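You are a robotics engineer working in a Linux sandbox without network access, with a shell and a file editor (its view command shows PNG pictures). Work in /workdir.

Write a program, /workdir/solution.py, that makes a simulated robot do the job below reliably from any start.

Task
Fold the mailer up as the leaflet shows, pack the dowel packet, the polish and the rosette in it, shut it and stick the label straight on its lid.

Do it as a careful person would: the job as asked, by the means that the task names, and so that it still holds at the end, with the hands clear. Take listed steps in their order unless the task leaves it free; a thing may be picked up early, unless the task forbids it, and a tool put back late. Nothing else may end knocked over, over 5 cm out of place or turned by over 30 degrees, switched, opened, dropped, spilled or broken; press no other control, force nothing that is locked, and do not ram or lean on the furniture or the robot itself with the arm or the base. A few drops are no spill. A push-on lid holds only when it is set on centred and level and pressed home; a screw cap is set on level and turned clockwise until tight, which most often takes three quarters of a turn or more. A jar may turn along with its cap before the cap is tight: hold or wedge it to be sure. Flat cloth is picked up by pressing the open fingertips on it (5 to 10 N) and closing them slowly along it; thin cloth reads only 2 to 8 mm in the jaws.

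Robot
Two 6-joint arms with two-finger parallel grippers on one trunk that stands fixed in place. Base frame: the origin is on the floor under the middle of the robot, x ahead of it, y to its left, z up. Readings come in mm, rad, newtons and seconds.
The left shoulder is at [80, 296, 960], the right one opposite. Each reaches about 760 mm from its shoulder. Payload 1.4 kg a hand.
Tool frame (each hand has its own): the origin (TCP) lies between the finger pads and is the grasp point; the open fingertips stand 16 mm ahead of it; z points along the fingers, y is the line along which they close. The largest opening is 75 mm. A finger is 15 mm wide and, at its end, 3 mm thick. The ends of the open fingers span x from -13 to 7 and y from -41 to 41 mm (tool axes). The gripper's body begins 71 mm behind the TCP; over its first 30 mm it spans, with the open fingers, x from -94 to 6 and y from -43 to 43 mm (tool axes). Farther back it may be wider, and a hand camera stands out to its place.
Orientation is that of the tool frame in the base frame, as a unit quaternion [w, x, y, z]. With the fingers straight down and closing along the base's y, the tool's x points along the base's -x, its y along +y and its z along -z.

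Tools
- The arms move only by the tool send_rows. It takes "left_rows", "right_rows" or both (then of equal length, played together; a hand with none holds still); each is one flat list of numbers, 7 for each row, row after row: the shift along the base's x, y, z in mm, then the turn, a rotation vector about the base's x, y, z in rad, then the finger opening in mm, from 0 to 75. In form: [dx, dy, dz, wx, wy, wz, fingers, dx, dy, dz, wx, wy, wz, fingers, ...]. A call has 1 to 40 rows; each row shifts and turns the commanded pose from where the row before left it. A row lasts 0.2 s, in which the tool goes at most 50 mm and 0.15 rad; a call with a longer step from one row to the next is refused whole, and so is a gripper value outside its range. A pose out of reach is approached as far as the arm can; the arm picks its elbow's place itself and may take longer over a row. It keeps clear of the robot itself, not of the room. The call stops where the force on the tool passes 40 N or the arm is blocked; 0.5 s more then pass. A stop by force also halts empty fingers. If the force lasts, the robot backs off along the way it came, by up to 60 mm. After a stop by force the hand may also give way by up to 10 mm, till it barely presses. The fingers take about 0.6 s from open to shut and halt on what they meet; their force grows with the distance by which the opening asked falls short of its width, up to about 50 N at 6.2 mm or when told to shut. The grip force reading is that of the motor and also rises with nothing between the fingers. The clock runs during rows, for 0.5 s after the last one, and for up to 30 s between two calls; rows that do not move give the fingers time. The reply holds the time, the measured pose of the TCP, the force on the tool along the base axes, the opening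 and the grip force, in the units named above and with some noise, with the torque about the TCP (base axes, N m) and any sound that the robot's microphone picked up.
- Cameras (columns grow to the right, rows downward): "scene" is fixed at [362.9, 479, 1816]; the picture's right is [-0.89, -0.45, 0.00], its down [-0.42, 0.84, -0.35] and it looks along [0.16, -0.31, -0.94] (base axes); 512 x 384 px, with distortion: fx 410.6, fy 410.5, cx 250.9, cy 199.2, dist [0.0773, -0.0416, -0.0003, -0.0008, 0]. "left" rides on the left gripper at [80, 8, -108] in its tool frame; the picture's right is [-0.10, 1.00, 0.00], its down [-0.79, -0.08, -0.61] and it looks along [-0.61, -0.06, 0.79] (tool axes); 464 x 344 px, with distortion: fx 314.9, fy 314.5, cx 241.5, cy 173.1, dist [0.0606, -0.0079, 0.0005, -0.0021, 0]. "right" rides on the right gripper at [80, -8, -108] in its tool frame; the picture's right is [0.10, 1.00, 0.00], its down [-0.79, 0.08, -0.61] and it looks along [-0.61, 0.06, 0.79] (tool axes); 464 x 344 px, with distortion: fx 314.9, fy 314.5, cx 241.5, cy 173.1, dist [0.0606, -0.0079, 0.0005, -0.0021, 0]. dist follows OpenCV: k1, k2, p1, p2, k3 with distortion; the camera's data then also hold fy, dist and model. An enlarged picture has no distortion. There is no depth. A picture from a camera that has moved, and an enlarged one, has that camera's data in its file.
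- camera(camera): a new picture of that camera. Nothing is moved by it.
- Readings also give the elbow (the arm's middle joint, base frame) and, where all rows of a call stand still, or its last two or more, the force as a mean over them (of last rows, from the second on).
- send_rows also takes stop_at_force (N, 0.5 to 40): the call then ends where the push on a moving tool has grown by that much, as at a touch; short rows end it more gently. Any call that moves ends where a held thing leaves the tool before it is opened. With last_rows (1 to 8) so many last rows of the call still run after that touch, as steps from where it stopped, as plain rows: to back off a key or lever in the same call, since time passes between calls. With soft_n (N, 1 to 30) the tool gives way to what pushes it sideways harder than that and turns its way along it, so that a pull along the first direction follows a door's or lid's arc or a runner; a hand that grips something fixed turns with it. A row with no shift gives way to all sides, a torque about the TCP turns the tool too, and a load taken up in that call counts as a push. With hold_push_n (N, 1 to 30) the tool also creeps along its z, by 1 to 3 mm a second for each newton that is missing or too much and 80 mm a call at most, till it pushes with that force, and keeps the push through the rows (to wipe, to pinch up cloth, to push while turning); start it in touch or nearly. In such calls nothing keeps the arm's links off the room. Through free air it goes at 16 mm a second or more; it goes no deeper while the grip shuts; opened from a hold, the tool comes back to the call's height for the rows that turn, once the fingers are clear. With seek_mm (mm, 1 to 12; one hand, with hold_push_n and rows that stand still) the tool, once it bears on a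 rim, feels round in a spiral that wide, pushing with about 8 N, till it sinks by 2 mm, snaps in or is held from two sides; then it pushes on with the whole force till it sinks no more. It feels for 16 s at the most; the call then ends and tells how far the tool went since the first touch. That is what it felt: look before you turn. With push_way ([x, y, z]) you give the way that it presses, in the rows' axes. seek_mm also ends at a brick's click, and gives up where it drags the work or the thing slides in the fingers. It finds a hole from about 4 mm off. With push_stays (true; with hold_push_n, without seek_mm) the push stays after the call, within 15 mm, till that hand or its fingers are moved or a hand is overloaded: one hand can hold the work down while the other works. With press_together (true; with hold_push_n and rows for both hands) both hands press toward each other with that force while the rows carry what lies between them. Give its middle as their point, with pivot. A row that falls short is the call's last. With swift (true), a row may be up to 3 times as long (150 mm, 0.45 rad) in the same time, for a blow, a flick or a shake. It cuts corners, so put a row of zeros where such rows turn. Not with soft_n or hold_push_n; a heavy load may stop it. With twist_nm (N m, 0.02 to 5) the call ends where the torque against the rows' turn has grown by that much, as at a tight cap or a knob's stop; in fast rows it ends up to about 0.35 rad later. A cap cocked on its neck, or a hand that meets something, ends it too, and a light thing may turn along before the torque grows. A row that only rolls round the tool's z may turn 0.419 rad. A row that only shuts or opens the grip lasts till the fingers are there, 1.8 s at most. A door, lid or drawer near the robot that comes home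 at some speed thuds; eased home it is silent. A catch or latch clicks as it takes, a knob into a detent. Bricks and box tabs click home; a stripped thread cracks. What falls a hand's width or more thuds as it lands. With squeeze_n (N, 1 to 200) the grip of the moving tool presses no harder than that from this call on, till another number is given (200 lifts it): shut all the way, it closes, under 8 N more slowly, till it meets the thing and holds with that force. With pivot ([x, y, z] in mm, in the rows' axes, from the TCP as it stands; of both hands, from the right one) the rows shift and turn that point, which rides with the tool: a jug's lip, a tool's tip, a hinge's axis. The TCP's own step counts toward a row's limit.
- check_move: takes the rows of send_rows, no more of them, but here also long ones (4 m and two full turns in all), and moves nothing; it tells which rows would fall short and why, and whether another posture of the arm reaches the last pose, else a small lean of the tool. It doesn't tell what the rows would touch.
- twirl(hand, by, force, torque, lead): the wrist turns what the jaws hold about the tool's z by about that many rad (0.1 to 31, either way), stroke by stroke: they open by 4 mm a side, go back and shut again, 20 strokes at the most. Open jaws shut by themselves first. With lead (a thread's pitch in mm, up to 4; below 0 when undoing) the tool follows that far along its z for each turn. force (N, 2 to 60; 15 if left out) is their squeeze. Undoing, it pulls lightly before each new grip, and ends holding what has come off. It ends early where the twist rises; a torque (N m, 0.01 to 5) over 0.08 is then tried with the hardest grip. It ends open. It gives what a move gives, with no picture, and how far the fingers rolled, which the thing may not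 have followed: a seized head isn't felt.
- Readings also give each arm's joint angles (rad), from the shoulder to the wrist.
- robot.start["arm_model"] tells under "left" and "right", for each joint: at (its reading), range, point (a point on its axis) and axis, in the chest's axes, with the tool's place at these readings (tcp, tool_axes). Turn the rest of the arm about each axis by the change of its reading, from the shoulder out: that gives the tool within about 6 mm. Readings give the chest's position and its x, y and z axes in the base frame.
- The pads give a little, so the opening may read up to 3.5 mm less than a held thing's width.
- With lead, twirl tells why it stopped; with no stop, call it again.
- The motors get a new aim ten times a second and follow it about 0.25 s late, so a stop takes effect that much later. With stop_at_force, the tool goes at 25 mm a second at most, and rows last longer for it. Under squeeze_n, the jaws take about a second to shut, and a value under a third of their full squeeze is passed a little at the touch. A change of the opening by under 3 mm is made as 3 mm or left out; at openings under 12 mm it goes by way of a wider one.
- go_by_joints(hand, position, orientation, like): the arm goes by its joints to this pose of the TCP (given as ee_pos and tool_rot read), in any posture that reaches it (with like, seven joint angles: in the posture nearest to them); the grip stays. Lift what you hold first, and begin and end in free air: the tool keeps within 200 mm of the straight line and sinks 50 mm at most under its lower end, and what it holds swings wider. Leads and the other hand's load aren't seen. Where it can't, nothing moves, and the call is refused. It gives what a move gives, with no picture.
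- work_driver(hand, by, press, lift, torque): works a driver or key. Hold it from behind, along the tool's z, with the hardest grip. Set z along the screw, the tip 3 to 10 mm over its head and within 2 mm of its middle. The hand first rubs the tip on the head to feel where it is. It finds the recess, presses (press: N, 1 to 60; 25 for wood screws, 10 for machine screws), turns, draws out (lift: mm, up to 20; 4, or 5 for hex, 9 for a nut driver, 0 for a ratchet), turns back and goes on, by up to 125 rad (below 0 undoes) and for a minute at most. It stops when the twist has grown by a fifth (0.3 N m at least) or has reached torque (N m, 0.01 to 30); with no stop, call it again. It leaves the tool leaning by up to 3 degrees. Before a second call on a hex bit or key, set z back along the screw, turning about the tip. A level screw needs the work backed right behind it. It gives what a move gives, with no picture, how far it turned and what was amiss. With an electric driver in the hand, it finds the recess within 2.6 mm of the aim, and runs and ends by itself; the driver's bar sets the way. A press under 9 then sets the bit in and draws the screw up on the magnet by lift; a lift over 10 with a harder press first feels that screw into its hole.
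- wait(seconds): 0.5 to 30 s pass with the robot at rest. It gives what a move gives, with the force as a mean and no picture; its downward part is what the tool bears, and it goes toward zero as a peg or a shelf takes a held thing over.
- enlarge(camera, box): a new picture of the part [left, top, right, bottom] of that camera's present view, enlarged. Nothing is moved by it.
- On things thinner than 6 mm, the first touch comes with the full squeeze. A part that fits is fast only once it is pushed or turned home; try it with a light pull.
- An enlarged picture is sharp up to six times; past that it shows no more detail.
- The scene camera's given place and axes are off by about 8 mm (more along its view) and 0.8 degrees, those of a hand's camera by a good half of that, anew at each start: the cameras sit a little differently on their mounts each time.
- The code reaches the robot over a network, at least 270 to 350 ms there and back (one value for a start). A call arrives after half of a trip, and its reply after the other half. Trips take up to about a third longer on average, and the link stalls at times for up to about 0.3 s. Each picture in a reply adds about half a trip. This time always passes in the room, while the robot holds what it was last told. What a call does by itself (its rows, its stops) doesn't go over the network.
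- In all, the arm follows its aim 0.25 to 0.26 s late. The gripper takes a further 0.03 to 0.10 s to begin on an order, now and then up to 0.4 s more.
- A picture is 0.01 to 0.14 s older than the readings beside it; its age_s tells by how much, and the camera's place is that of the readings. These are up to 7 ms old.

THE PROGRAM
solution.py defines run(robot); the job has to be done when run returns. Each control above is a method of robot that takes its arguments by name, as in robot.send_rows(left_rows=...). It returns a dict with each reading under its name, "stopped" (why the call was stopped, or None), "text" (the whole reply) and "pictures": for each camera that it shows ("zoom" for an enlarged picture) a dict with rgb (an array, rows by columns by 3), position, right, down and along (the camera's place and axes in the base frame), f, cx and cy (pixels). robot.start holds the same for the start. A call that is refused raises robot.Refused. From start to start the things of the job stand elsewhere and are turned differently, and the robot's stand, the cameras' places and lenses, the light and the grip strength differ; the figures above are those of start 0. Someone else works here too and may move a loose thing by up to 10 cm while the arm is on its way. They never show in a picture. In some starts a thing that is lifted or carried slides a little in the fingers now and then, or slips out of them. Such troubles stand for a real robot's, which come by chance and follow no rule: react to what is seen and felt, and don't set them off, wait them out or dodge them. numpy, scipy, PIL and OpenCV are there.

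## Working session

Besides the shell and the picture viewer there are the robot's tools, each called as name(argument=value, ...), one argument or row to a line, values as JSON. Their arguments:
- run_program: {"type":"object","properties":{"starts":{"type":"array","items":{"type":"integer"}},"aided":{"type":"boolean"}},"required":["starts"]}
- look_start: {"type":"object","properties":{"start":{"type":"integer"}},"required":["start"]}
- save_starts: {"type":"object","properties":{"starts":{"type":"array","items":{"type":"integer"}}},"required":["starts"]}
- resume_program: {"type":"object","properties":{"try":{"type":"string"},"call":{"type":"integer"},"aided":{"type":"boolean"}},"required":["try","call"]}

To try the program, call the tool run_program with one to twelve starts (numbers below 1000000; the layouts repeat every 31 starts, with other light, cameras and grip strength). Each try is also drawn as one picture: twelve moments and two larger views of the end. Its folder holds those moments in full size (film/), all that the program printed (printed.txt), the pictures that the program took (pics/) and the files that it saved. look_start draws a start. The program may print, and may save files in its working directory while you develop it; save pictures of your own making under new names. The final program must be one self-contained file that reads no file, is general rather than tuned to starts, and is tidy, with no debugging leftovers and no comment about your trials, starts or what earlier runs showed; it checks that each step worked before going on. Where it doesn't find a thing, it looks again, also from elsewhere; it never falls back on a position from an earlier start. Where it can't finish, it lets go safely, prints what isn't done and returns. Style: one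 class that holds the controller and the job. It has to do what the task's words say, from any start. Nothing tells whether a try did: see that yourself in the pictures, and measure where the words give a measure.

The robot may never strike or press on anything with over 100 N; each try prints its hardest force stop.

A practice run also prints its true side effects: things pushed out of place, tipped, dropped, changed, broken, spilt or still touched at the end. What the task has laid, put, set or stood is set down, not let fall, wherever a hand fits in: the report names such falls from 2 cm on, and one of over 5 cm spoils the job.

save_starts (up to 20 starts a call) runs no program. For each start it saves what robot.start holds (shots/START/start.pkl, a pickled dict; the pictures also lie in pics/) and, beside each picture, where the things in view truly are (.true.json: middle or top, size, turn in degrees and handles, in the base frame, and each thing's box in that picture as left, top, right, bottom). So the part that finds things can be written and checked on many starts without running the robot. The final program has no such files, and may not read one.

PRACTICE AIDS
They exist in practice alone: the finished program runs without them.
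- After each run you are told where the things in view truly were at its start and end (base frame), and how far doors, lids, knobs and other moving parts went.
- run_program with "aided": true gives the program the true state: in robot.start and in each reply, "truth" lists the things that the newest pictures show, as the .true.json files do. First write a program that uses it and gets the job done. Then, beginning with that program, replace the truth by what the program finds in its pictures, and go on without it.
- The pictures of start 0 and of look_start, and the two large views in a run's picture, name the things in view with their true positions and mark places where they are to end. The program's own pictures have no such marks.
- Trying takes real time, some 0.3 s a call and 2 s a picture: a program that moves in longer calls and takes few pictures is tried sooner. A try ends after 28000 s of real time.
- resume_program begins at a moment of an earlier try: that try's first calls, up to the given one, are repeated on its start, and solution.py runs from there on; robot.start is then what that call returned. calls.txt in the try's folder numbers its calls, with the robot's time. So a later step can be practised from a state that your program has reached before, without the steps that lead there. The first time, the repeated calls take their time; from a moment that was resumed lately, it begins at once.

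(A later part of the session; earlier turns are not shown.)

```bash
cd /workdir/dev; cat src/80_job.py; cat src/45_inspect.py
```

```text
    # ---------------------------------------------------------------- the job

    def look_round(self):
        """Find the things that are still to be packed, and all else that is in the way."""
        self.park(*SIDES)
        pic = self.look()
        if self.label is None:
            self.note_label(self.find_label(pic))
        self.things.update({name: thing for name, thing in self.find_things(pic).items() if name not in self.packed})
        self.find_clutter(pic)

    def get_ready(self):
        """Find all things, and calibrate both arms and all cameras on the flat blank."""
        self.park(*SIDES)
        self.sightings, self.fix = [], {hand: ARM_USUAL.copy() for hand in SIDES}
        self.place = self.find_blank(self.look())
        if self.place is None:
            raise Failure("the blank cannot be found")
        M, origin = box_frame(self.place)
        pic = self.zoom(origin + M @ BALANCE, 640)
        self.place = self.fit_edges([pic], (20, 14, 9, 6, 3, 2), (15, 5))["place"]
        self.note("sight", self.sight(pic), self.place)
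        self.find_table(self.look())
        self.look_round()
        for hand in SIDES:
            self.survey(hand)
            self.park(hand)
            self.check_unmoved()
        self.label = None
        self.find_table(self.look())
        self.look_round()
        self.check()

    def next_folds(self, angles, best):
        """The folds that may come next: their names, their works, their actions, and what should or may come of them."""
        def end_height(name):
            face, reach, *_ = ROWS[name]
            return placed(angles, face, (PANELS[name]["hinge"] + reach * PANELS[name]["out"]) * [1, 1, 0])[2]

        def swing(name, top):
            return fold(f"raise the {name}", partial(self.swing_work, angles, name, top), self.swing, {name: sprung(top)})

        def side_fold(side):
            outer, bend = f"{side} outer wall", bend_of(angles, side)
            if bend >= 55:
                return fold(f"roll the {outer}", partial(self.roll_work, angles, side), self.roll,
                            side_wall(side, 89, 179), side_wall(side, 48, 115))
            if end_height(outer) < 7 and angles[outer] < 45:
                return fold(f"lift the {outer}", partial(self.lift_work, angles, outer), self.scoop, {outer: 12})
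            return fold(f"crease the {outer}", partial(self.crease_work, angles, side), self.crease,
                        side_wall(side, 18, 73), side_wall(side, 48, 20))

        if end_height("back wall") < 12:
            return [fold("lift the lid", partial(self.lift_work, angles, "back wall"), self.scoop, {"back wall": 0, "lid": 7})]
        if best["front wall"] < 7 and angles["back wall"] < 30:
            return [fold("tip up the blank", partial(self.tip_work, angles), self.swing, {"front wall": 30}, {"back wall": 20})]
        if best["back wall"] < 82:
            return [swing("back wall", 158)]
        if best["front wall"] < 81:
            return [swing("front wall", 166)]
        sides = [side for side in SIDES if not locked(angles, side)]
        ears = [fold(f"turn in the {ear}", partial(self.ear_work, angles, ear), self.swing, {ear: 92, PANELS[ear]["parent"]: 68})
                for ear in (f"{side} {end} ear" for side in sides for end in ("back", "front")) if angles[ear] < 72]
        walls = [fold(name, partial(self.upright_work, angles, wall), self.swing, {wall: 82})
                 for wall, least in (("back wall", 73), ("front wall", 76)) for name in [f"set the {wall} upright"]
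                 if angles[wall] < least - 2 * self.tries[name] and len(sides) == 2]
        straight = [side for side in sides if bend_of(angles, side) < 55]
        failed = sum(self.tries[f"crease the {side} outer wall"] for side in straight)
        if straight and angles["back wall"] > self.upright(angles) + max(2.5 - 3 * failed, 0) + 2 * self.tries["lean the lid back"]:
            walls.append(fold("lean the lid back", partial(self.lean_work, angles), self.swing,
                              {"back wall": self.upright(angles) - 2}))
        return ears or walls or [side_fold(side) for side in straight or sides]

    def next_flaps(self, angles, best):
        """The folds that may come next on the lid. Only the spring of its tuck holds it shut, so that is bent sparingly."""
        lowered, home = angles["lid"] + angles["back wall"] - 90, {"lid": 90, "tuck": 90, "back wall": 90}
        if lowered > 86 - self.tries["press the lid home"]:
            return []
        if lowered > 60:
            return [fold("press the lid home", partial(self.home_work, angles), self.swing, home)]
        if angles["tuck"] < 56 - 2 * self.tries["fold the tuck"] and min(angles[wing] for wing in LID_FLAPS[1:]) < 30:
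            top = 122 + 4 * self.tries["fold the tuck"]
            return [fold("fold the tuck", partial(self.tuck_work, angles, top), self.sweep, {"tuck": 64})]
        wings = [fold(f"fold the {wing}", partial(self.wing_work, angles, wing), self.sweep, {wing: 92})
                 for wing in LID_FLAPS[1:] if angles[wing] < 84 - 2 * self.tries[f"fold the {wing}"]]
        return wings or [fold("put the tuck in", partial(self.enter_work, angles), self.enter, home, {"lid": 33, "tuck": 62})]

    def relocate(self, works):
        """Slide the mailer to where the first of these pieces of work can be done, and as many more as can be."""
        self.tries["slide"] += 1
        self.look_round()
        places, costs, first_leg = self.routes()
        target = self.best_place(works, places, costs)
        if target is None:
            raise Failure("there is no place at which the hands reach the mailer")
        merit = self.merit(works, target, -np.inf)
        for legs in range(1, 7):
            leg = first_leg(distance(places, target).argmin())
            self.note("target", target, merit, leg and (leg[0], len(leg[2]), leg[2][-1].round().tolist(), leg[1]["tip"].round().tolist()))
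            if leg is None:
                return
            self.slide(*leg)
            self.check()
            if distance(self.place, target) < 30 or self.merit(works, self.place, merit - 7 * legs) > merit - 7 * legs:
                return
            places, costs, first_leg = self.routes()

    def outlook(self, next_folds, count=6):
        """The works of the folds ahead, if each comes out as it should."""
        angles, best, works = self.angles, self.best, []
        while len(works) < count and (folds := next_folds(angles, best)):
            works.append(folds[0][1]())
            angles = {**angles, **folds[0][3][0]}
            best = {name: max(best[name], angle) for name, angle in angles.items()}
        return works

    def fold_once(self, next_folds):
        """Make one of the next folds, or slide the mailer to where that can be done; tells whether any was left."""
        self.best = {name: max(self.best[name], angle) for name, angle in self.angles.items()}
        folds = next_folds(self.angles, self.best)
        for name, lay_out, action, outcomes in folds:
            work = lay_out()
            work["cost"] += min(self.tries[name], 2) * self.rng.uniform(-2, 2, len(work["cost"]))
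            plan = self.choose(work, self.place)
            self.note("fold", name, plan and plan["score"])
            if plan and plan["score"] > -6 - 8 * self.tries["slide"]:
                self.begin(name)
                self.carry_out(plan, action)
                self.mark("done")
                self.check(*outcomes)
                self.mark(name)
                return True
        if folds:
            self.relocate(self.outlook(next_folds))
            self.mark("relocated")
        return bool(folds)

    def shut_once(self):
        """With its tuck folded the mailer is hard to slide, so it first goes to where the whole lid can be worked on."""
        if not self.tries["fold the tuck"] and not self.tries["slide"]:
            works = self.outlook(self.next_flaps)
            if grips := self.label and self.label_grips():
                shut = {**self.angles, **dict.fromkeys(("back wall", "lid", *LID_FLAPS), 90)}
                works.append(dict(self.label_work(shut, grips), weight=0.12))
            if not all((plan := self.choose(work, self.place)) and plan["score"] > 4 for work in works):
                self.relocate(works)
                self.mark("relocated")
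        return self.fold_once(self.next_flaps)

    def begin(self, name):
        """Count a try at something, and give up what never comes out right."""
        self.tries[name] += 1
        self.tries["slide"] = 0
        if self.tries[name] > 9:
            raise Failure(f"it does not work to {name}")

    def search(self, hand, find, near):
        """What a function finds in a hand's pictures: first where it is thought to be, then all over the table."""
        spots = [vec(self.edge + x, y, TABLE) for x, y in ((120, -330), (320, -330), (320, -110), (120, -110), (220, 110))]
        for spot in spots if near is None else [near, near, *spots]:
            q, _, Rs = self.views(hand, spot, 15, (220, 320))
            if len(q):
                self.travel(hand, q[np.argmin(4 * Rs[:, 2, 2] + np.abs(q - self.aim[hand]).max(1))], 75)
                if found := find(self.look(hand)):
                    return found
        return None

    def locate(self, name):
        """Find a thing on the table from above, and then more exactly with the right hand's camera; tells whether it is there."""
        self.look_round()
        self.note("from above", name, name in self.things and (self.things[name]["middle"].round(1), self.things[name]["yaw"], self.things[name]["match"]))
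        found = self.search("right", lambda pic: self.find_things(pic).get(name), self.things.get(name, {}).get("middle"))
        self.note("from near", name, found and (found["middle"].round(1), found["yaw"], found["match"]), self.truth.get(name))
        if found:
            self.things[name] = found
            self.map_room()
        return bool(found)

    def pack(self, name):
        """One try at packing a thing; tells whether it is still to be packed."""
        if name in self.packed:
            return False
        if not self.locate(name):
            raise Failure(f"the {name} cannot be found")
        work = self.pack_work(self.angles, name)
        plan = self.choose(work, self.place)
        self.note("pack", name, plan and (plan["score"], plan["settings"]))
        if plan is None:
            self.relocate([work] + [self.pack_work(self.angles, other) for other in self.things if other != name])
            self.mark("relocated")
            return True
        self.begin(f"pack the {name}")
        grip = plan["settings"][5]
        if self.fetch(name, grip):
            thing = self.things.pop(name)
            self.map_room()
            try:
                self.set_down(name, plan)
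            finally:
                if name not in self.packed and self.holding(name):
                    self.put_back(thing, grip)
            self.check()
            self.mark("packed")
        return name not in self.packed

    def take_label(self):
        """One try at taking the label off its feeder, once the lid is within reach; tells whether it is still there."""
        self.look_round()
        if self.label:
            self.note_label(self.find_label(self.zoom(self.label[0], 330)))
        else:
            self.note_label(self.search("right", self.find_label, None))
        if not self.label:
            raise Failure("the label cannot be found")
        work = self.label_work(self.angles, self.label_grips())
        plan = self.choose(work, self.place)
        if plan is None:
            self.relocate([work, self.dab_work(self.angles, LABEL_SPOT)])
            return True
        hand, grip = plan["hand"], plan["settings"][2]
        self.note("label", hand, plan["settings"], plan["score"], self.label, self.truth.get("label"))
        self.begin("take the label")
        self.note_label(self.search(hand, self.find_label, self.label[0]))
        self.note("near", self.label)
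        if self.peel(hand, grip):
            self.carried = {hand: grip}
        return not self.carried

    def lay_label(self):
        """One try at laying the label on the lid; tells whether it is still held."""
        if not self.carried:
            return False
        (hand, grip), = self.carried.items()
        work = self.label_work(self.angles, [(0, hand, grip)])
        plan = self.choose(work, self.place)
        if plan is None:
            self.relocate([work])
        else:
            self.lay(plan)
        return bool(self.carried)

    def label_on_lid(self):
        """The label's middle in the box's frame, and how far it is from straight."""
        self.check()
        M, origin = box_frame(self.place)
        found = self.find_label(self.zoom(origin + M @ LABEL_SPOT, 330), LABEL_SPOT[2])
        found = found or self.search("right", partial(self.find_label, height=LABEL_SPOT[2]), origin + M @ LABEL_SPOT)
        self.note("on lid", found and ((found[0] - origin) @ M, wrap(found[1] - self.place[2], 90)), self.truth.get("label"))
        if not found or (np.abs((found[0] - origin) @ M)[:2] > (70, 25)).any():
            raise Failure("the label is not on the lid")
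        return (found[0] - origin) @ M, wrap(found[1] - self.place[2], 90)

    def press_label(self):
        """One try at pressing the label on; tells whether that is still to be done."""
        work = self.dab_work(self.angles, self.label_on_lid()[0])
        plan = self.choose(work, self.place)
        if plan is None:
            self.relocate([work])
            return True
        self.carry_out(plan, self.dab)
        if abs(skew := self.label_on_lid()[1]) > 5:
            print(f"Not done: the label sits {abs(skew):.0f} degrees askew.")
        return False

    def persist(self, step):
        """Repeat a step while something is left of it; after a failure, take stock and try again."""
        failure, failures = None, 0
        while failures < 6:
            try:
                if failure and step != self.get_ready:
                    self.check()
                if self.tries["slide"] > 6:
                    raise Failure("the mailer cannot be slid to where the hands reach it")
                if not step():
                    return
                failure = None
            except Failure as error:
                failure, failures = error, failures + 1
                self.note("FAILURE", error, self.where(error))
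        raise failure

    def steps(self):
        return {"find the blank": self.get_ready, "fold up the tray": partial(self.fold_once, self.next_folds),
                **{f"pack the {name}": partial(self.pack, name) for name in THINGS},
                "shut the mailer": self.shut_once, "take the label": self.take_label,
                "lay it on the lid": self.lay_label, "press it on": self.press_label}

    def run(self):
        steps = self.steps()
        try:
            for name in list(steps):
                self.persist(steps[name])
                del steps[name]
                self.mark("STEP " + name)
        except Failure as failure:
            print(f"Not done: {', '.join(steps)}, because {failure}.")
        for hand in self.away[::-1]:
            try:
                self.park(hand)
            except Failure as failure:
                print(f"Not done: clear the {hand} hand away, because {failure}.")


def run(robot):
    MailerJob(robot).run()

    # ---------------------------------------------------------------- inspecting the folds

    def likeness(self, pics, fit):
        """How well a fit explains the pictures' edges and their card-coloured parts."""
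        total, frames = (fit["hit"] - 0.5).sum(), panel_frames(fit["angles"])
        for pic, (eye, R) in zip(pics, fit["cameras"]):
            if "card" not in pic:
                uv = np.argwhere(pic["hidden"][::7, ::7] == 0)[:, ::-1] * 7.0
                _, red, yellow = self.tints(pic)
                card = np.clip(np.minimum(red / 0.08, yellow / 0.12), 0, 1)
                pic["card"] = rays(uv, pic) @ pic["R"], sample(card, uv) - 0.5
            total += 0.6 * pic["card"][1][cast(eye, pic["card"][0] @ R.T, frames)[0] >= 0].sum()
        return total

    @staticmethod
    def surprises(before, after, names):
        """The creases that have turned far although they are not among those worked on."""
        return [name for name in NAMES[1:] if name not in names and "top" not in name and abs(after[name] - before[name]) > 22]

    def match(self, pics, starts, names):
        """The fit that explains the pictures best; where a panel fits badly, its crease is tried at other angles."""
        def attempt(start, reaches, shift):
            angles, caught = dict(start["angles"]), []
            for side in SIDES:
                angles.update(side_wall(side, angles[f"{side} outer wall"], bend_of(angles, side)))
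                if locked(angles, side) or side in self.latched:
                    angles.update(side_wall(side, 89, 178), **dict.fromkeys(row_and_ears(side), 89))
                    caught += [*row_and_ears(side), f"{side} inner wall"]
            if len(caught) == 8:
                angles.update({"front wall": 89.5, "back wall": 89.5})
                caught += ["front wall", "back wall"]
                if angles["lid"] > 30 and min(self.best[wing] for wing in LID_FLAPS[1:]) > 78:
                    angles.update(dict.fromkeys(LID_FLAPS[1:], 89))
                    caught += LID_FLAPS[1:]
                if angles["lid"] > 70:
                    angles.update(lid=min(angles["lid"], 91), tuck=180 - min(angles["lid"], 91))
                    caught.append("tuck")
            hinges = {name: 5 if name in names else 2.5 for name in creases if name not in caught and (
                name in names or max(abs(angles[n]) for n in (name, name.replace("inner wall", "wall top"))) > 3)}
            fit = self.fit_edges(pics, reaches, shift, hinges, {**start, "angles": angles})
            jumps = self.surprises(starts[-1]["angles"], fit["angles"], names)
            return {**fit, "score": self.likeness(pics, fit) - (3 if len(pics) == 1 else 15) * len(jumps)}

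        creases = [name for name in NAMES[1:] if not name.endswith("top")]
        best = max((attempt(start, (16, 10, 6, 3, 2), (6, 2)) for start in starts), key=lambda fit: fit["score"])
        for name in [name for name in creases if name.split()[0] not in self.latched or "wing" in name] * 2:
            own, carried = best["hit"][best["panel"] == NAMES.index(name)], best["hit"][RIDES[name][best["panel"]]]
            if all(hits.sum() >= 0.6 * len(hits) - 1 for hits in (own, carried)) and (len(own) > 5 or name not in names):
                continue
            lever = ((RIM[RIDES[name][OWNER]] - PANELS[name]["hinge"]) @ PANELS[name]["out"]).max()
            angles = np.arange(-12 * name.endswith("ear"), 116, np.clip(1100 / lever, 7, 16))
            if name.endswith("inner wall"):
                angles = np.arange(0, 181, 15) - best["angles"][name.replace("inner wall", "wall top")]
            fits = [attempt({**best, "angles": {**best["angles"], name: a}}, (9, 3), (1, 0.3)) for a in angles]
            fit = attempt(max(fits, key=lambda fit: fit["score"]), (9, 5, 3, 2), (3, 1))
            # From some sides a flat flap looks just like one that is slightly raised.
            untouched = name not in names and RIDES[name].sum() == 1 and 5 < fit["angles"][name] < 35
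            if fit["score"] > best["score"] + 3 and not untouched:
                best = fit
        return attempt(best, (3, 2), (3, 1))

    def viewpoints(self, names):
        """Hands and postures from which these flaps show their angles well, the best first."""
        M, origin = box_frame(self.place)
        frames, groups = panel_frames(self.angles), {True: [], False: []}
        for name, (R, t) in frames.items():
            rim = PANELS[name]["rim"][::3] @ R.T + t
            groups[bool(set(PANELS[name]["chain"]) & set(names))].append(np.c_[rim, np.tile(R[:, 2], (len(rim), 1))])
        anchor = np.concatenate(groups[False])
        flaps, found = np.concatenate(groups[True] or [anchor]), []
        liking = (0, 1, 1, 0.3) if names else (0, 0.5, 0.9, 1)
        for hand in sorted(SIDES.keys() - self.carried):
            q, eyes, Rs = self.views(hand, origin + M @ flaps[:, :3].mean(0), 40, (250, 430), 2000)
            eyes, Rs = (eyes - origin) @ M, M.T @ Rs
            sights = flaps[:, :3] - eyes[:, None]
            facing = np.abs(dot(unit(sights), flaps[:, 3:]))
            worth = self.in_view(hand, flaps[:, :3], eyes, Rs) * np.interp(facing, (0.2, 0.4, 0.75, 1), liking)
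            worth *= np.interp(np.linalg.norm(sights, axis=-1), (250, 500), (1, 0.4))
            worth *= (0.3 + np.minimum(self.in_view(hand, anchor[:, :3], eyes, Rs).mean(1), 0.7))[:, None]
            for i in np.argsort(-worth.mean(1))[:25]:
                clear = cast(eyes[i], sights[i], frames)[1] > 0.96
                found.append(((worth[i] * clear).mean() - 0.03 * np.abs(q[i] - self.aim[hand]).max(), hand, q[i]))
        return [view[1:] for view in sorted(found, key=lambda view: -view[0])]

    def inspect(self, *outcomes):
        """Find the mailer's place and folds, from above and if need be with a hand's camera; outcomes are guesses."""
        names, tried = list({name for outcome in outcomes for name in outcome if not name.endswith("top")}), []
        starts = [dict(place=self.place, angles={**self.angles, **outcome}) for outcome in (*outcomes, {})]
        self.park(*SIDES)
        pics = [self.zoom(box_frame(self.place)[1] + 30 * Z, 560)]
        fit = max((self.fit_edges(pics, (16, 10, 6, 3, 2), (8, 3), start=start) for start in starts),
                  key=lambda fit: fit["hit"].sum())
        if fit["hit"].mean() < 0.6:
            found = self.find_blank(self.zoom(box_frame(self.place)[1], 900), np.arange(-48, 49, 4) + self.place[2])
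            if found is not None:
                starts += [{**start, "place": found} for start in starts]
                pics = [self.zoom(box_frame(found)[1] + 30 * Z, 560)]
        while True:
            fit = self.match(pics, starts, names)
            doubtful = [name for name in names if fit["spread"].get(name, 0) > 2 + 3 * ("inner" in name)
                        or (fit["angles"][name] < 25 and "inner" not in name or name in LID_FLAPS) and not tried
                        or fit["hit"][RIDES[name][fit["panel"]]].sum() < 0.5 * RIDES[name][fit["panel"]].sum()]
            doubtful += [] if tried else self.surprises(starts[-1]["angles"], fit["angles"], names)
            self.note("match", len(pics), fit["hit"].mean() * 100, fit["score"], doubtful)
            if fit["hit"].mean() > 0.5:
                self.place, self.angles = fit["place"], above_table(fit["angles"])
                if not doubtful or len(tried) == 2:
                    return
            if len(tried) == 4 or not self.look_over(doubtful, tried):
                if fit["hit"].mean() > 0.5:
                    return
                raise Failure("the mailer cannot be made out")
            pics.append(self.look(tried[-1][0]))
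            starts = [fit] + [{**start, "place": self.place} for start in starts[:len(outcomes) + 1]]

    def look_over(self, names, tried):
        """Take a hand's camera to a view of these flaps that is not among those tried."""
        for hand, q in self.viewpoints(names):
            if not any(hand == other and np.abs(q - done).max() < 0.4 for other, done in tried):
                try:
                    self.park(OTHER[hand])
                    self.travel(hand, q, 75)
                except Failure:
                    continue
                tried.append((hand, q))
                return True
        return False

    def check_unmoved(self):
        """Fail if the scene camera shows the mailer elsewhere than it is thought to be."""
        fit = self.fit_edges([self.zoom(box_frame(self.place)[1] + 30 * Z, 560)], (9, 6, 3, 2), (4, 1.5))
        self.note("unmoved?", fit["hit"].sum(), len(fit["hit"]), fit["place"] - self.place)
        if len(fit["hit"]) > 30 and (fit["hit"].mean() < 0.35 or np.linalg.norm((fit["place"] - self.place) * [1, 1, 2]) > 8):
            raise Failure("the mailer has been moved")

    def refine(self, hand):
        """Till a hand is parked, correct its calibration by how its own camera sees the mailer."""
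        pic = self.look(hand)
        fit = self.fit_edges([pic], (14, 9, 6, 4, 3, 2))
        (eye, R), (M, origin), tip = fit["cameras"][0], box_frame(self.place), self.pose(hand)[0]
        error = origin + M @ (eye + R @ ((tip - pic["at"]) @ pic["R"])) - tip
        self.note("refine", hand, error @ M, fit["hit"].sum(), len(fit["hit"]))
        if fit["hit"].sum() < max(20, 0.4 * len(fit["hit"])) or np.linalg.norm(error) > 9:
            return self.check_unmoved()
        self.fix[hand][6:9] += error
        self.corrected[hand] += error

    def wedged(self, hand, shift, folds):
        """How far the mailer has yielded, and the tuck's angle, as the hand that straddles lid and tuck sees them."""
        pic, tip, M = self.look(hand), self.pose(hand)[0], box_frame(self.place)[0]
        starts = [dict(place=self.place + M @ shift * [1, 1, 0], angles={**self.angles, "lid": folds["lid"] + lid, "tuck": tuck})
                  for lid, tuck in [*product((-12, -6, 0, 6), (80, 92, 102, 112)), *product((-24, -12, 0), (64,))]]
        fit = max((self.fit_edges([pic], (16, 10, 6, 3, 2), (4, 1), {"lid": 6, "tuck": 8}, start) for start in starts),
                  key=lambda fit: (fit["hit"] - 0.5).sum())
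        eye, R = fit["cameras"][0]
        seen = self.tip(hand) - eye - R @ ((tip - pic["at"]) @ pic["R"])
        self.note("wedged", seen, fit["angles"]["lid"], fit["angles"]["tuck"], fit["hit"].sum(), len(fit["hit"]), "prop", self.tip(OTHER[hand]))
        if fit["hit"].mean() < 0.5:
            return shift, folds["tuck"]
        return shift + limited(seen - shift, 8), fit["angles"]["tuck"]
```

```bash
cd /workdir/dev; cat src/50_plan.py; cat wrap.py
```

```text
    # ---------------------------------------------------------------- planning

    def lay_out(self, angles, creases, script, choices, *holds):
        """All ways to work on some creases, one for each (drawback, settings), and all holds for the other hand.

        Ways in which the fingers come near card that these creases do not carry count as worse."""
        ways = [script(*settings) for _, *settings in choices]
        cards = [card_points({**angles, **s["folds"]}) for s in ways[0]]
        work = {key: np.array([[s[key] for s in way] for way in ways], float) for key in ("tip", "R", "opening", "force")}
        gap, carried = np.full(len(ways), 7.0), np.any([RIDES[name] for name in creases], 0)[SOURCE]
        for i, card in enumerate(cards):
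            card = cKDTree(card[~carried & (card[:, 2] > 2 * CARD)])
            gap = np.minimum(gap, finger_gap(card, *(work[key][:, i] for key in ("tip", "R", "opening"))))
        cost = [choice[0] for choice in choices] + (7 - gap) ** 2
        return dict(work, settings=choices, ways=ways, cards=[cKDTree(card) for card in cards], hands=dict.fromkeys(SIDES, True),
                    cost=cost - max(cost.min() - 5, 0), holds=holds and self.clear_of(holds, cards), unheld=0, weight=1, gap=gap)

    @staticmethod
    def presses(areas, height=CARD, count=12000):
        """Ways to press on one of some areas, each given by its x and y limits and its drawback; and their level."""
        rng = np.random.default_rng(1)
        opening = rng.choice((0.0, 36.0, 62.0), count)
        angles = rng.uniform((0, -58, -180), (360, 58, 180), (count, 3))
        angles[opening > 0, 2] = 0
        Rs = Rotation.from_euler("ZYZ", angles, degrees=True).as_matrix() @ DOWN
        area, half = np.array(areas, float)[rng.integers(len(areas), size=count)], np.abs(Rs[:, :2, 1].T * opening / 2).T
        low, high = np.sort(area[:, :4].reshape(-1, 2, 2)).transpose(2, 0, 1) + [half, -half]
        tips = np.c_[low + rng.random((count, 2)) * (high - low), height + sole(Rs)]
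        holds = dict(tip=np.stack([tips, tips + 10 * Z - 35 * Rs[..., 2]], 1), R=np.stack([Rs, Rs], 1),
                     opening=np.c_[opening, opening], cost=np.abs(angles[:, 1]) / 15 + area[:, 4] + 2 * (opening == 0),
                     pressed=np.ones(count))
        return {key: value[(high >= low).all(1)] for key, value in holds.items()}, height + 6

    @staticmethod
    def clamps(sides=(), front=False, lid=None):
        """Ways to hold finished walls, or a lid with this frame by an edge, between the jaws; and their level."""
        if lid:
            found = [(lid[0] @ vec(s * 66, y, CARD / 2) + lid[1], -85 * R[:, 2], R, abs(slope - 35) / 10 + (165 - y) / 10)
                     for s, y, slope, flip in product((1, -1), (145, 155, 165), range(15, 60, 10), (1, -1))
                     for R in [lid[0] @ tool_axes(vec(-s * cos(slope), -sin(slope), 0), flip * Z)] if R[2, 0] > 0 or y < 150]
        else:
            spots = [(vec(SIDES[side] * 89.7, y, 42), X) for side, y in product(sides, range(-30, 13, 6))]
            spots += [(vec(s * x, -51.6, 42), Y) for x in range(22, 65, 7) for s in (1, -1) if front]
            found = [(tip + up * Z, (28 - up) * Z - 40 * R[:, 2] * [1, 1, 0] if front else 25 * (Z - R[:, 2]), R,
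                      abs(lean) / 20 + (up if front else 5))
                     for (tip, across), up, lean, flip in product(spots, (0, 4) if front else (0,), range(-60, 61, 5), (1, -1))
                     for R in [pusher(across, 0, lean, flip)]]
        tips, backs, Rs, costs = (np.array(part) for part in zip(*found))
        return dict(tip=np.stack([tips, tips + backs], 1), R=np.stack([Rs, Rs], 1), opening=np.full((len(tips), 2), CLAMP),
                    cost=costs, pressed=0 * costs), 300 if lid else 60

    @staticmethod
    def props(count=12000):
        """Ways to stand the shut fingers against the back wall, so that they nudge the mailer ahead; and their level."""
        x, z, *angles = np.random.default_rng(1).uniform((-45, 30, -60, -65, -180), (45, 48, 10, 65, 180), (count, 5)).T
        Rs = Rotation.from_euler("XYZ", np.transpose(angles), degrees=True).as_matrix() @ DOWN
        corner = sole(turn(X, 90) @ Rs)
        tips = np.c_[x, 50 + corner, z]
        return dict(tip=np.stack([tips, tips + 14 * Y - 35 * Rs[..., 2]], 1), R=np.stack([Rs, Rs], 1),
                    opening=np.zeros((count, 2)), cost=np.abs(x) / 8 + corner / 4, pressed=np.zeros(count)), 58

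    @staticmethod
    def clear_of(kinds, cards):
        """Those of some kinds of holds that keep clear of the card as it moves, and of all of it above their level."""
        swept, clear = cKDTree(np.unique(np.concatenate(cards).round(), axis=0)), []
        moving = [card[np.abs(card - cards[0]).max(1) > 1] for card in cards]
        for holds, level in kinds:
            local = HAND[:, :3] + np.multiply.outer(holds["opening"][:, 0] / 2, HAND[:, 3])[..., None] * Y
            balls = holds["tip"][:, :, None] + (local @ holds["R"][:, 0].transpose(0, 2, 1))[:, None]
            gap = swept.query(balls, distance_upper_bound=80)[0] - CARD / 2 + TOUCH[:len(HAND)] - HAND[:, 4]
            avoided = cKDTree(np.concatenate(moving + [cards[0][cards[0][:, 2] > level]]))
            fingers = avoided.query(balls[:, :, :22], distance_upper_bound=40)[0] - HAND[:22, 4]
            k = np.flatnonzero((gap.min((1, 2)) > 4) & (fingers.min((1, 2)) > 5))[:1400]
            if holds["opening"][0, 0] == CLAMP:
                k = k[finger_gap(cKDTree(cards[0]), holds["tip"][k, 0], holds["R"][k, 0], CLAMP) > 5]
            clear.append({key: value[k] for key, value in holds.items()})
        holds = {key: np.concatenate([holds[key] for holds in clear]) for key in clear[0]}
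        return dict(holds, foot=holds["tip"][:, 0], cards=[swept, swept])

    def footing(self, options, M, origin):
        """How far inside the table's edge each option bears on the table."""
        if "foot" not in options:
            return np.full(M.shape[:-2] + (len(options["tip"]),), np.inf)
        return origin[..., :1] + M[..., 0, :] @ options["foot"].T - self.edge - 8

    def rate(self, hand, options, place, allowed=True):
        """The options that this hand can do at a place: their numbers, their room to spare and the arm's balls."""
        M, origin = box_frame(place)
        q, slack = self.solve(hand, origin + options["tip"] @ M.T, M @ options["R"])
        footing = self.footing(options, M, origin)
        k = np.flatnonzero((slack.min(1) > 0.07) & (footing > 3) & allowed)
        balls, spare = self.balls(hand, q[k], options["opening"][k]), np.minimum(80 * slack[k].min(1), footing[k])
        for i, card in enumerate(options["cards"]):
            spare = np.minimum(spare, self.gaps(balls[:, i], card, place, touch=TOUCH).min(1))
        return k[spare > 3], spare[spare > 3], balls[spare > 3]

    def choose(self, work, place):
        """The best hand, way and hold for a piece of work at a place, or None."""
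        holds, best, (M, origin) = work["holds"], dict(score=-np.inf), box_frame(place)
        for hand, allowed in work["hands"].items():
            k, spare, balls = self.rate(hand, work, place, allowed)
            if len(k) and holds:
                j, free, others = self.rate(OTHER[hand], holds, place)
                if not len(j):
                    continue
                first = np.argsort(holds["cost"][j] - np.minimum(free, 15))[:300]
                j, free, others = j[first], free[first], others[first]
                q = self.solve(OTHER[hand], origin + holds["tip"][j, 0] @ M.T, M @ holds["R"][j, 0])[0]
                give, hardest = self.pressing(OTHER[hand], q)
            merits = np.minimum(spare, 15) - work["cost"][k]
            for i in np.argsort(-merits)[:12]:
                plan = dict(settings=work["settings"][k[i]], hand=hand, way=work["ways"][k[i]], score=merits[i])
                if merits[i] <= best["score"]:
                    break
                if not holds:
                    best = plan
                    continue
                path = balls[i, work["unheld"]:]
                apart = np.minimum(gaps_between(others[:, 0], path).min(1) - 6, free)
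                pressed = holds["pressed"][j]
                press = pressed * needed_press(holds["tip"][j, 0], holds["opening"][j, 0], work["tip"][k[i]], work["force"][k[i]])
                force = pressed * np.minimum(np.clip(1.7 * press, 15, 22), hardest)
                scores = merits[i] + np.minimum(apart, 15) - 15 - holds["cost"][j] - np.maximum(press - 0.55 * force, 0)
                scores[(apart < 3) | (press > 1.1 * force)] = -np.inf
                for n in np.argsort(-scores)[:8]:
                    if scores[n] <= best["score"]:
                        break
                    hold = [stop(tip, holds["R"][j[n], 0], holds["opening"][j[n], 0]) for tip in holds["tip"][j[n]]]
                    # The robot keeps the arms clear of itself as they are commanded, not as they stand.
                    sunk = self.balls(OTHER[hand], q[n] + force[n] * give[n], 0.0)
                    if np.minimum(self.clearance(sunk) - RADII, gaps_between(sunk, path))[22:UPPER_ARM].min() > 0:
                        best = dict(plan, hold=hold, press=force[n], score=scores[n])
        return best if "way" in best else None

    def pressing(self, hand, q):
        """For many postures: how far the joints give for each newton that the tips press down, and the most they can press."""
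        tips = self.balls(hand, q[:, None] + 1e-3 * np.eye(7, 6), 0.0)[:, :, 0]
        J = 1e3 * (tips[:, :6] - tips[:, 6:])
        give = -J[..., 2] / STIFFNESS
        return give, (MOST_LAG - 24) / np.linalg.norm((give[..., None] * J).sum(1), axis=1)

    def handles(self):
        """Grips by which the mailer can be slid: a wall between the jaws, a finger in a slot or, once it is shut, a push."""
        angles, front = self.angles, self.angles["front wall"]
        if angles["lid"] + angles["back wall"] > 165:
            return [stop(22 * Z - push * (100.2, 58.6, 0), pusher(cross(push, Z), tilt, lean, flip), 60, force=push)
                    for push, (tilt, lean, flip) in
                    product((X, -X, Y, -Y), ((0, 0, 1), (25, 0, 1), (-25, 0, 1), (0, 40, 1), (0, 40, -1)))]
        tilts = [0] * int(front > 60) + [90 - front] * int(35 < front < 70)
        fronts = [stop(placed(angles, "front wall", vec(x, -95, CARD / 2)) + 8 * R[:, 2], R, CLAMP)
                  for tilt, flip, (x, lean) in product(tilts, (-1, 1), ((-30, 0), (30, 25), (-30, -25), (30, 45), (-30, -45)))
                  for R in [pusher(Y, tilt, lean, flip)]]
        slope = sum(angles[name] for name in ("back wall", "lid", "tuck"))
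        tucks = [stop(placed(angles, "tuck", vec(-lean / 2, 236, CARD / 2)), pusher(Y, slope - 90, lean, flip), 48)
                 for lean, flip in product((0, 30, -30, 55, -55), (-1, 1))
                 if 55 < slope < 135 and not any(locked(angles, side) for side in SIDES)]
        sides = [stop(vec(s * 89.7, y, z), pusher(X, 0, lean, flip), CLAMP) for (y, z, lean, flip), (side, s) in
                 product(((-14, 40, 40, -1), (-27, 40, 25, -1), (-12, 46, 25, 1), (0, 46, 30, 1)), SIDES.items())
                 if locked(angles, side)]
        slots = [stop((s * np.mean(SLOT[:2]) * X + flip * 31 * R[:, 1]) * [1, 1, 0] + sole(R, 60) * Z, R, 60, force=-(1.5 + way / 2) * Z)
                 for (way, tilt), flip, (side, s) in product(((-1, 9), (-1, 22), (1, 20)), (-1, 1), SIDES.items())
                 for R in [pusher(way * s * X, tilt, 0, flip)] if not locked(angles, side)]
        card = card_points(pushed_back(angles))
        raised = cKDTree(np.r_[card[card[:, 2] > 2 * CARD], [1e3 * Z]])
        return [grip for grip in fronts + sides + tucks + slots
                if (raised.query(grip["tip"] + HAND[22:, :3] @ grip["R"].T)[0] > HAND[22:, 4] + 6).all()
                and finger_gap(raised, grip["tip"], grip["R"], grip["opening"]) > 5]

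    def routes(self):
        """All places to which the mailer can be slid, what that costs, and a function that gives the legs there."""
        axes = [self.place[i] + step * np.arange(np.floor((low - self.place[i]) / step), (high - self.place[i]) / step + 1)
                for i, (low, high, step) in enumerate([(self.edge - 20, 580, 15), (-130, 440, 15)])]
        axes.append(self.place[2] + 7.5 * np.arange(48))
        cells = np.stack(np.meshgrid(*axes, indexing="ij"), -1)
        shape, cells = cells.shape[:3], cells.reshape(-1, 3)
        start = np.abs(cells - self.place).sum(1).argmin()
        Ms, origins = Rotation.from_euler("z", cells[:, 2:], degrees=True).as_matrix(), cells * [1, 1, 0] + TABLE * Z

        card = card_points(self.angles)
        balance = Ms[:, 0] @ card.mean(0) + origins[:, 0] - self.edge
        clearance = np.minimum(balance - 20, 30)
        rim = np.concatenate([PANELS[name]["rim"] @ R.T + t for name, (R, t) in panel_frames(self.angles).items()])
        for point in rim[np.unique(np.round(rim / 20), axis=0, return_index=True)[1]]:
            clearance = np.minimum(clearance, self.clearance(Ms @ point + origins, STAND[1 + (point[2] < 25)]) - 3)
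        valid = np.flatnonzero(clearance >= min(10, clearance[start] - 2))

        def within_reach(hand, grip, some):
            tips, Rs = origins[some] + Ms[some] @ grip["tip"], Ms[some] @ grip["R"]
            q, slack = self.solve(hand, tips, Rs)
            slack = np.minimum(slack, self.solve(hand, tips - 45 * Rs[..., 2], Rs)[1])
            k = (slack > 0.13) & (tips[:, 0] > self.edge + 45) if grip["force"][2] else slack > 0.08
            balls, some = self.balls(hand, q[k], grip["opening"]), some[k]
            wrist = (balls[:, len(HAND):][:, :3] - origins[some, None]) @ Ms[some]
            return some[(self.gaps(balls, touch=TOUCH).min(1) > 5) & (tree.query(wrist, distance_upper_bound=52)[0] > 52).all(1)]

        tree, edges, grips = cKDTree(card_points(pushed_back(self.angles))), [], self.handles()
        modes = [(hand, grips[i]) for i in self.rng.permutation(len(grips)) for hand in sorted(SIDES.keys() - self.carried)]
        modes = sorted(modes, key=lambda mode: -len(within_reach(*mode, np.array([start]))))[:28]
        if not modes:
            raise Failure("the mailer offers no hold by which to slide it")
        size, number = len(cells), np.arange(len(cells)).reshape(shape)
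        for m, (hand, grip) in enumerate(modes, 1):
            here, push = within_reach(hand, grip, valid), Ms[start] @ grip["force"]
            usable, taking = np.isin(number.ravel(), here), 300 - 200 * push[2] + grip["tip"][2] / 2 + 60 * grip["R"][2, 2]
            edges += [(here, here + m * size, np.full(len(here), taking)), (here + m * size, here, np.ones(len(here)))]
            for step in product((-1, 0, 1), repeat=3):
                if not any(step) or push[:2].any() and (step[2] or unit(vec(*step)) @ -push < 0.92):
                    continue
                there = np.roll(number, step, (0, 1, 2)).ravel()[here]
                ok = usable[there] & (np.abs(cells[there] - cells[here])[:, :2].max(1) < 16)
                weight = np.linalg.norm(np.multiply(step, (15, 15, 20))) * (1 + (30 - clearance[there[ok]]) / 10)
                edges.append((here[ok] + m * size, there[ok] + m * size, weight))
        a, b, weight = (np.concatenate(part) for part in zip(*edges))
        cost, previous = dijkstra(csr_matrix((weight, (a, b)), ((len(modes) + 1) * size,) * 2), indices=start,
                                  return_predecessors=True)
        k = np.flatnonzero(np.isfinite(cost[:size]) & (clearance > 14) & (balance > 50))

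        def first_leg(i):
            nodes = [k[i]]
            if k[i] == start:
                return None
            while nodes[0] != start:
                nodes.insert(0, previous[nodes[0]])
            nodes = np.array(nodes[1:])
            end = np.flatnonzero(nodes < size)[0]
            path = cells[nodes[:end] % size]
            path[:, 2] = np.unwrap(path[:, 2], period=360)
            return *modes[nodes[0] // size - 1], path

        return cells[k], cost[k] + 15 * (30 - clearance[k]), first_leg

    def merit(self, works, place, least):
        """How well a place suits the first piece of work and those that follow, as long as that can come to enough."""
        total, weights = 0, [work["weight"] * (1 if n else 3) for n, work in enumerate(works)]
        for n, work in enumerate(works):
            plan = total + 14 * sum(weights[n:]) > least and self.choose(work, place)
            worth = 10 + min(plan["score"], 8) / 2 + min(plan["score"], 0) if plan else -np.inf
            if n and worth < 1:
                break
            total += weights[n] * worth
        return total

    def best_place(self, works, places, costs):
        """The place that suits the first piece of work and as many of the next as can be, or None."""
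        def reach(hand, options, allowed=True):
            few = np.flatnonzero(np.broadcast_to(allowed, len(options["tip"])))
            few = few[((np.arange(41 * (len(few) > 0)) + self.rng.random()) / 41 * len(few)).astype(int)]
            total, footing = 0, self.footing({key: options[key][few] for key in {"tip", "foot"} & set(options)}, Ms[going], origins[going])
            for n, firm in zip(few, footing.T > 8):
                tips = origins[going, None] + options["tip"][n, 1::3] @ Ms[going].swapaxes(1, 2)
                Rs = Ms[going, None] @ options["R"][n, 1::3]
                free = firm & (self.clearance(tips - 100 * Rs[..., 2]) > 50).all(1)
                total += np.clip(free * self.solve(hand, tips, Rs)[1].min(1) - 0.05, 0, 0.2)
            return total

        pool = self.rng.permutation(len(places))[:2500]
        Ms = Rotation.from_euler("z", places[pool, 2:], degrees=True).as_matrix()
        origins, ease, going = places[pool] * [1, 1, 0] + TABLE * Z, -costs[pool] / 1500, np.ones(len(pool), bool)
        for work in works:
            best = np.zeros(len(pool))
            for hand, allowed in work["hands"].items():
                held = 2 * reach(OTHER[hand], work["holds"]) if work["holds"] else 2
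                best[going] = np.maximum(best[going], np.minimum(reach(hand, work, allowed), held))
            going &= best > 0
            ease += work["weight"] * going * (2 + np.minimum(best, 2) / 2)
        tried, best, enough = [], (-np.inf, None), 9 * (2 * works[0]["weight"] + sum(work["weight"] for work in works))
        for i in pool[np.argsort(-ease)]:
            if len(tried) >= (40 if best[0] > enough else 120):
                break
            if tried and distance(np.array(tried), places[i]).min() < 30:
                continue
            tried.append(places[i])
            total = self.merit(works, places[i], best[0] + costs[i] / 150) - costs[i] / 150
            for miss in ((7, 7, 4), (-7, 7, -4), (7, -7, -4), (-7, -7, 4)):
                total -= 5 * (total > best[0] and not self.choose(works[0], places[i] + miss))
            if total > best[0]:
                best = total, places[i]
        self.note("best", best[0], len(works), len(tried))
        return best[1]
import pickle,json,sys,os,time,traceback,glob,subprocess
from job import *
del run
def fmt(x):
    if isinstance(x,(np.ndarray,float,np.floating)): return np.round(x,1).tolist()
    return x
LOC={'mailer':(0,0),'mailer back wall':(0,78.2),'mailer front wall':(0,-77.8),'mailer lid':(0,154.4)}
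for s_,n_ in((1,'right'),(-1,'left')):
    for k_,v_ in{'back ear':(112,76.7),'front ear':(112.2,-76.6),'inner wall':(178.8,0),'outer wall':(120,0),'wall top':(149.8,0),'lid wing':(101,155.4)}.items():LOC[f'mailer {n_} {k_}']=(s_*v_[0],v_[1])
def truepose(T):
    T=[t for t in T if t['name'] in LOC and t['centre'][2]<743]
    a=np.array([complex(*LOC[t['name']]) for t in T]);b=np.array([complex(*t['centre'][:2]) for t in T])
    z=((b-b.mean())*np.conj(a-a.mean())).sum();z/=abs(z);o=b.mean()-z*a.mean();return vec(o.real,o.imag,np.degrees(np.angle(z)))
STD={'time','chest position','chest axes'}|{h+'_'+k for h in SIDES for k in('ee_pos','tool_rot','wrist_force','moment','gripper_width','grip_force','joint angles','elbow')}
def short(n): return ''.join(w[0] for w in n.split())
def pname(t): return t['name'][7:].replace('lid wing','wing').replace('lid tuck','tuck').replace('tuck flap','tuck')
def upgrade(s):
    for k,v in dict(away=['right','left'],corrected={h:0*Z for h in SIDES},best=dict(s.angles),tries=Counter(),clicks=0,latched=set(),clamped=None,packed={},carried={}).items(): s.__dict__.setdefault(k,v)
class Dev(MailerJob):
    def __init__(s,robot,resume=None):
        f=open('log.txt','w')
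        if resume:
            s.__dict__.update(pickle.load(open(glob.glob(f'/workdir/runs/{resume[0]}*/st_{resume[1]}.pkl')[0],'rb')));s.robot=robot
            if s.feeder is None: s.feeder=np.zeros((0,3))
            s.map_room();upgrade(s)
            if 'friction' not in s.__dict__: s.friction={h:FRICTION.copy() for h in SIDES};s.doubt={h:np.diag(DOUBT**2) for h in SIDES}
        else:
            s.n=0;s.truth={};s.fresh=[];super().__init__(robot);s.upd(robot.start)
        s.f=f;s.keep=True
    def upd(s,r):
        if r.get('truth'): s.fresh=[t['name'] for t in r['truth']]
        for t in r.get('truth') or []: s.truth[t['name']]=t
    def say(s,*a): print(f'[{s.n}]',*map(fmt,a),file=s.f,flush=True)
    note=say
    def mark(s,name=''):
        pickle.dump({k:v for k,v in s.__dict__.items() if k not in('robot','f','room','quorum')},open(f'st_{s.n}.pkl','wb'));s.say('MARK',name,'t',s.now['time'])
    def call(s,name,**k):
        if s.now['time']>getattr(s,'cap',1e9): raise TimeoutError('cap')
        if s.n%10==0 and len(glob.glob('/workdir/dev/dead/*'))>=getattr(s,'quorum',lambda t:99)(s.now['time']): raise TimeoutError('quorum')
        before={h:s.joints(h) for h in SIDES};r=super().call(name,**k);s.n+=1;s.upd(r)
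        if name=='send_rows' and getattr(s,'verbose',0):
            for h in SIDES:
                if h+'_rows' in k:
                    D=lambda a:' '.join(f'{v:5.2f}' for v in np.degrees(a));q=s.joints(h);M,o=box_frame(s.place)
                    s.say(h[0],len(k[h+'_rows'])//7,'dq',D(q-before[h]),'| lag',D(s.command[h]-q),'| e',D(s.aim[h]-s.links(h)),'| w',D(s.friction[h]),(s.pose(h)[0]-s.goal(h)[0])@M)
        if r.get('stopped'): s.say('STOPPED',r['stopped'])
        for l in r['text'].split('\n'):
            if name=='send_rows' and l.split(':')[0] not in STD and 'joints allow' not in l and 'mean force' not in l and 'stops so far' not in l and 'stopped in' not in l: s.say('TEXT',l[:300])
        return r
    def force(s,h): return np.array(s.now[h+"_wrist_force"],float)
    def look(s,hand=None,box=None):
        pic=super().look(hand,box)
        if s.keep:
            name=f"p{s.n:04d}{(hand or 's')[0]}"
            cv2.imwrite(name+'.png',pic['rgb'][:,:,::-1])
            d={k:v for k,v in pic.items() if k not in('rgb','warmth','light','hidden')}
            d.update(hidden=cv2.imencode('.png',pic['hidden'])[1],truth={n:s.truth[n] for n in s.fresh},place=s.place,angles=dict(s.angles),poses={h:(*s.pose(h),s.width(h),s.links(h)) for h in SIDES})
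            pickle.dump(d,open(name+'.pic','wb'))
        return pic
    def tang(s):
        return ' '.join(short(pname(t))+'='+str(int(t['now'])) for t in s.truth.values() if t.get('now') and t['name'] in s.fresh)
    def take_truth(s):
        for t in s.truth.values():
            if 'now' in t and pname(t) in s.angles and t['name'] in s.fresh: s.angles[pname(t)]=float(t['now'])
    def st(s,h,tag=''):
        p,R=s.pose(h);g,G=s.goal(h);M,o=box_frame(s.place)
        s.say(tag,h[0],'tipM',(p-o)@M,'err',(p-g)@M,'rerr',np.degrees(np.linalg.norm(log(R@G.T))),'F',s.force(h)@M,'g',s.width(h))
    def tq(s,h,tag=''):
        q=s.joints(h);p,R,pts,ax=s.forward(h,q);J=np.vstack([cross(ax,p-pts).T/1000,ax.T]);t=-J.T@np.r_[s.force(h),s.now[h+'_moment']];lag=s.command[h]-q
        s.say(tag,h[0],'lag',np.degrees(lag),'tq',np.round(t,2).tolist(),'K',(t/lag).round().tolist(),'F',s.force(h))
    def W(s,p,R=None,g=None,F=None):
        M,o=box_frame(s.place)
        return (None if p is None else o+M@vec(*p),None if R is None else M@R,g,None if F is None else M@vec(*F))
    def snap(s,name='',p=(0,0,20),w=420):
        pic=s.zoom(s.W(p)[0],w);t=s.truth.get('mailer inside');s.say(name,s.tang(),'| in',t and (t.get('top'),t['yaw']));return pic
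    def spy(s,h):
        pic=s.look(h);tip=s.pose(h)[0];M=box_frame(s.place)[0]
        fit=max((s.fit_edges([pic],(16,10,6,3,2),(6,4),start=dict(place=s.place+M@vec(d,0,0),angles=s.angles)) for d in(-16,0,16)),key=lambda f:f['hit'].sum())
        eye,R=fit['cameras'][0];A=R@pic['R'].T@s.pose(h)[1];c=eye+R@((tip-pic['at'])@pic['R']);low=-np.sign(A[2,1])*(s.width(h)/2+1.5)*A[:,1]
        s.say('spy',c+low,'yaw',wrap(heading(A[:,1]),180),fit['hit'].sum(),len(fit['hit']))
    def closeup(s,h):
        if getattr(s,'peeking',1): s.look(h,(170,110,310,215))
    def where(s,e): return [f.name for f in traceback.extract_tb(e.__traceback__)][1:]
    def go_on(s,first,last=99,cap=1e9,most=9):
        s.cap=s.now['time']+cap;s.most=most
        try:
            for name,step in list(s.steps().items())[first:last]:
                s.persist(step);s.mark('STEP '+name)
            s.park(*SIDES)
        except Exception:
            s.say(traceback.format_exc());open(f'/workdir/dev/dead/{os.getpid()}_{time.time()}','w')
            try: s.cap=1e9;s.quorum=lambda t:99;s.look()
            except Exception: pass
    def begin(s,name):
        super().begin(name)
        if name in getattr(s,'stop_before',()): raise TimeoutError('stop before '+name)
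        if s.tries[name]>getattr(s,'most',9): raise TimeoutError('tries '+name)
        s.watching=name in getattr(s,'watched',())
    def watch(s):
        if getattr(s,'watching',0): s.peek('')
    def peek(s,tag='peek'):
        if getattr(s,'peeking',1): s.snap(tag,w=520,p=(0,30,30))
    def check(s,*outcomes):
        t=time.process_time();s.inspect(*outcomes);s.say('seen',s.place,' '.join(f'{short(n)}={a:.0f}' for n,a in s.angles.items() if abs(a)>.5),'| true',s.tang(),s.tplace(),round(time.process_time()-t,1))
        if s.truth.get('mailer lid',{}).get('now',0)>65 and not s.packed: raise TimeoutError('lid overbent')
    def tplace(s):
        t=s.truth.get('mailer inside');m=s.truth.get('mailer');return t and (t.get('top') or t.get('centre'),t['yaw']),m and (m['centre'],m['yaw'])
def loadpic(f):
    d=pickle.load(open(f[:-4]+'.pic','rb'));d['rgb']=cv2.imread(f[:-4]+'.png')[:,:,::-1].copy();d['hidden']=cv2.imdecode(d['hidden'],0)
    rgb=cv2.GaussianBlur(d['rgb'].astype(np.float32),(0,0),.7);d['warmth']=1.25*rgb[...,0]-rgb[...,2];d['light']=100*np.log(rgb.mean(2)+20)
    return d
def loadstate(run,n):
    s=Dev.__new__(Dev);s.__dict__.update(pickle.load(open(glob.glob(f'/workdir/runs/{run}*/st_{n}.pkl')[0],'rb')));s.f=sys.stdout;upgrade(s);s.map_room();return s
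```

```bash
cd /workdir/dev; cat k.sh; ./k.sh 101_start53 0 170 200 | cut -c1-220 | head -70; sed -n 1,200p src/20_arm.py | grep -n "def " 
```

```text
#!/bin/sh
# short log: k.sh RUN FROM TO [width]
./l.sh $1 ${2:-0} ${3:-99999} ${4:-150} | grep -v "unmoved\|MARK done\|extra \[\| spy \| refine \| match \|^ \| touch \| loaded \| hold [lr] \| slid \| rubbed \| best \|Traceback\|^$\| plan \| dab "
[4] sight True [503.1,164.4,158.5]
[6] views left 400 80
[26] survey left 10 56.5 True
[29] views right 400 80
[50] survey right 10 98.2 True
[55] seen [499.8,167.9,158.6]  | true  (([503.0,166.0,743.0],159.0),([505.0,170.0,741.0],159.0)) 0.1
[55] MARK STEP find the blank t 157.9
[55] fold lift the lid 14.4
[70] up r tipM [26.8,144.2,131.8] err [-0.2,-21.3,-5.4] 4.2 F [2.6,3.3,-0.9] g 70.1
[71] peek row=0 bw=0 l=0 fw=0 low=0 | in ([503.0,166.0,743.0],159.0)
[80] up r tipM [27.6,143.1,133.2] err [0.6,-22.3,-4.0] 4.3 F [1.6,2.9,-1.3] g 70.1
[81] peek row=0 bw=0 l=2 fw=0 low=0 | in ([503.0,167.0,743.0],159.0)
[89] up r tipM [26.7,156.0,131.1] err [-0.3,-9.4,-6.0] 1.8 F [0.5,5.1,0.1] g 70.1
[90] peek row=0 t=4 bw=14 l=37 fw=0 low=0 | in ([503.0,167.0,743.0],159.0)
[97] seen [500.0,168.1,158.6] l=12 | true rw=0 t=0 l=11 lw=0 (([503.0,167.0,743.0],159.0),([505.0,170.0,741.0],159.0)) 3.2
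[97] MARK lift the lid t 299.0
[97] fold tip up the blank 11.2
[115] peek rw=0 t=2 bw=12 l=33 fw=51 | in ([513.0,191.0,793.0],159.0)
[122] seen [500.1,169.7,157.8] fw=18 l=17 | true rw=0 row=0 t=1 bw=0 l=15 lw=0 (([503.0,168.0,743.0],158.0),([505.0,172.0,742.0],158.0)) 2.9
[122] MARK tip up the blank t 388.9
[122] fold raise the back wall 6.7
[150] peek rw=0 bw=6 l=50 fw=18 low=0 | in ([503.0,169.0,743.0],158.0)
[157] seen [500.3,169.8,157.9] fw=20 bw=5 l=27 | true rw=0 t=0 bw=5 l=25 lw=0 (([503.0,169.0,743.0],158.0),([505.0,172.0,742.0],158.0)) 2.7
[157] MARK raise the back wall t 497.3
[157] fold raise the back wall 10.6
TimeoutError: tries raise the back wall
4:    def __init__(self, robot):
33:    def read_chain(self, model):
44:    def forward(self, hand, q):
55:    def true_pose(self, hand, q, fix=None):
66:    def solve(self, hand, tips, Rs):
85:    def balls(self, hand, q, opening):
104:    def inverse(self, hand, tip, R, q=None):
122:    def joints(self, hand):
129:    def links(self, hand):
132:    def pose(self, hand):
135:    def goal(self, hand):
138:    def width(self, hand):
143:    def call(self, name, **args):
154:    def play(self, hand, plan, **options):
181:    def resync(self, hand):
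185:    def burden(self, hand, q):
189:    def track(self, hand, path):
```

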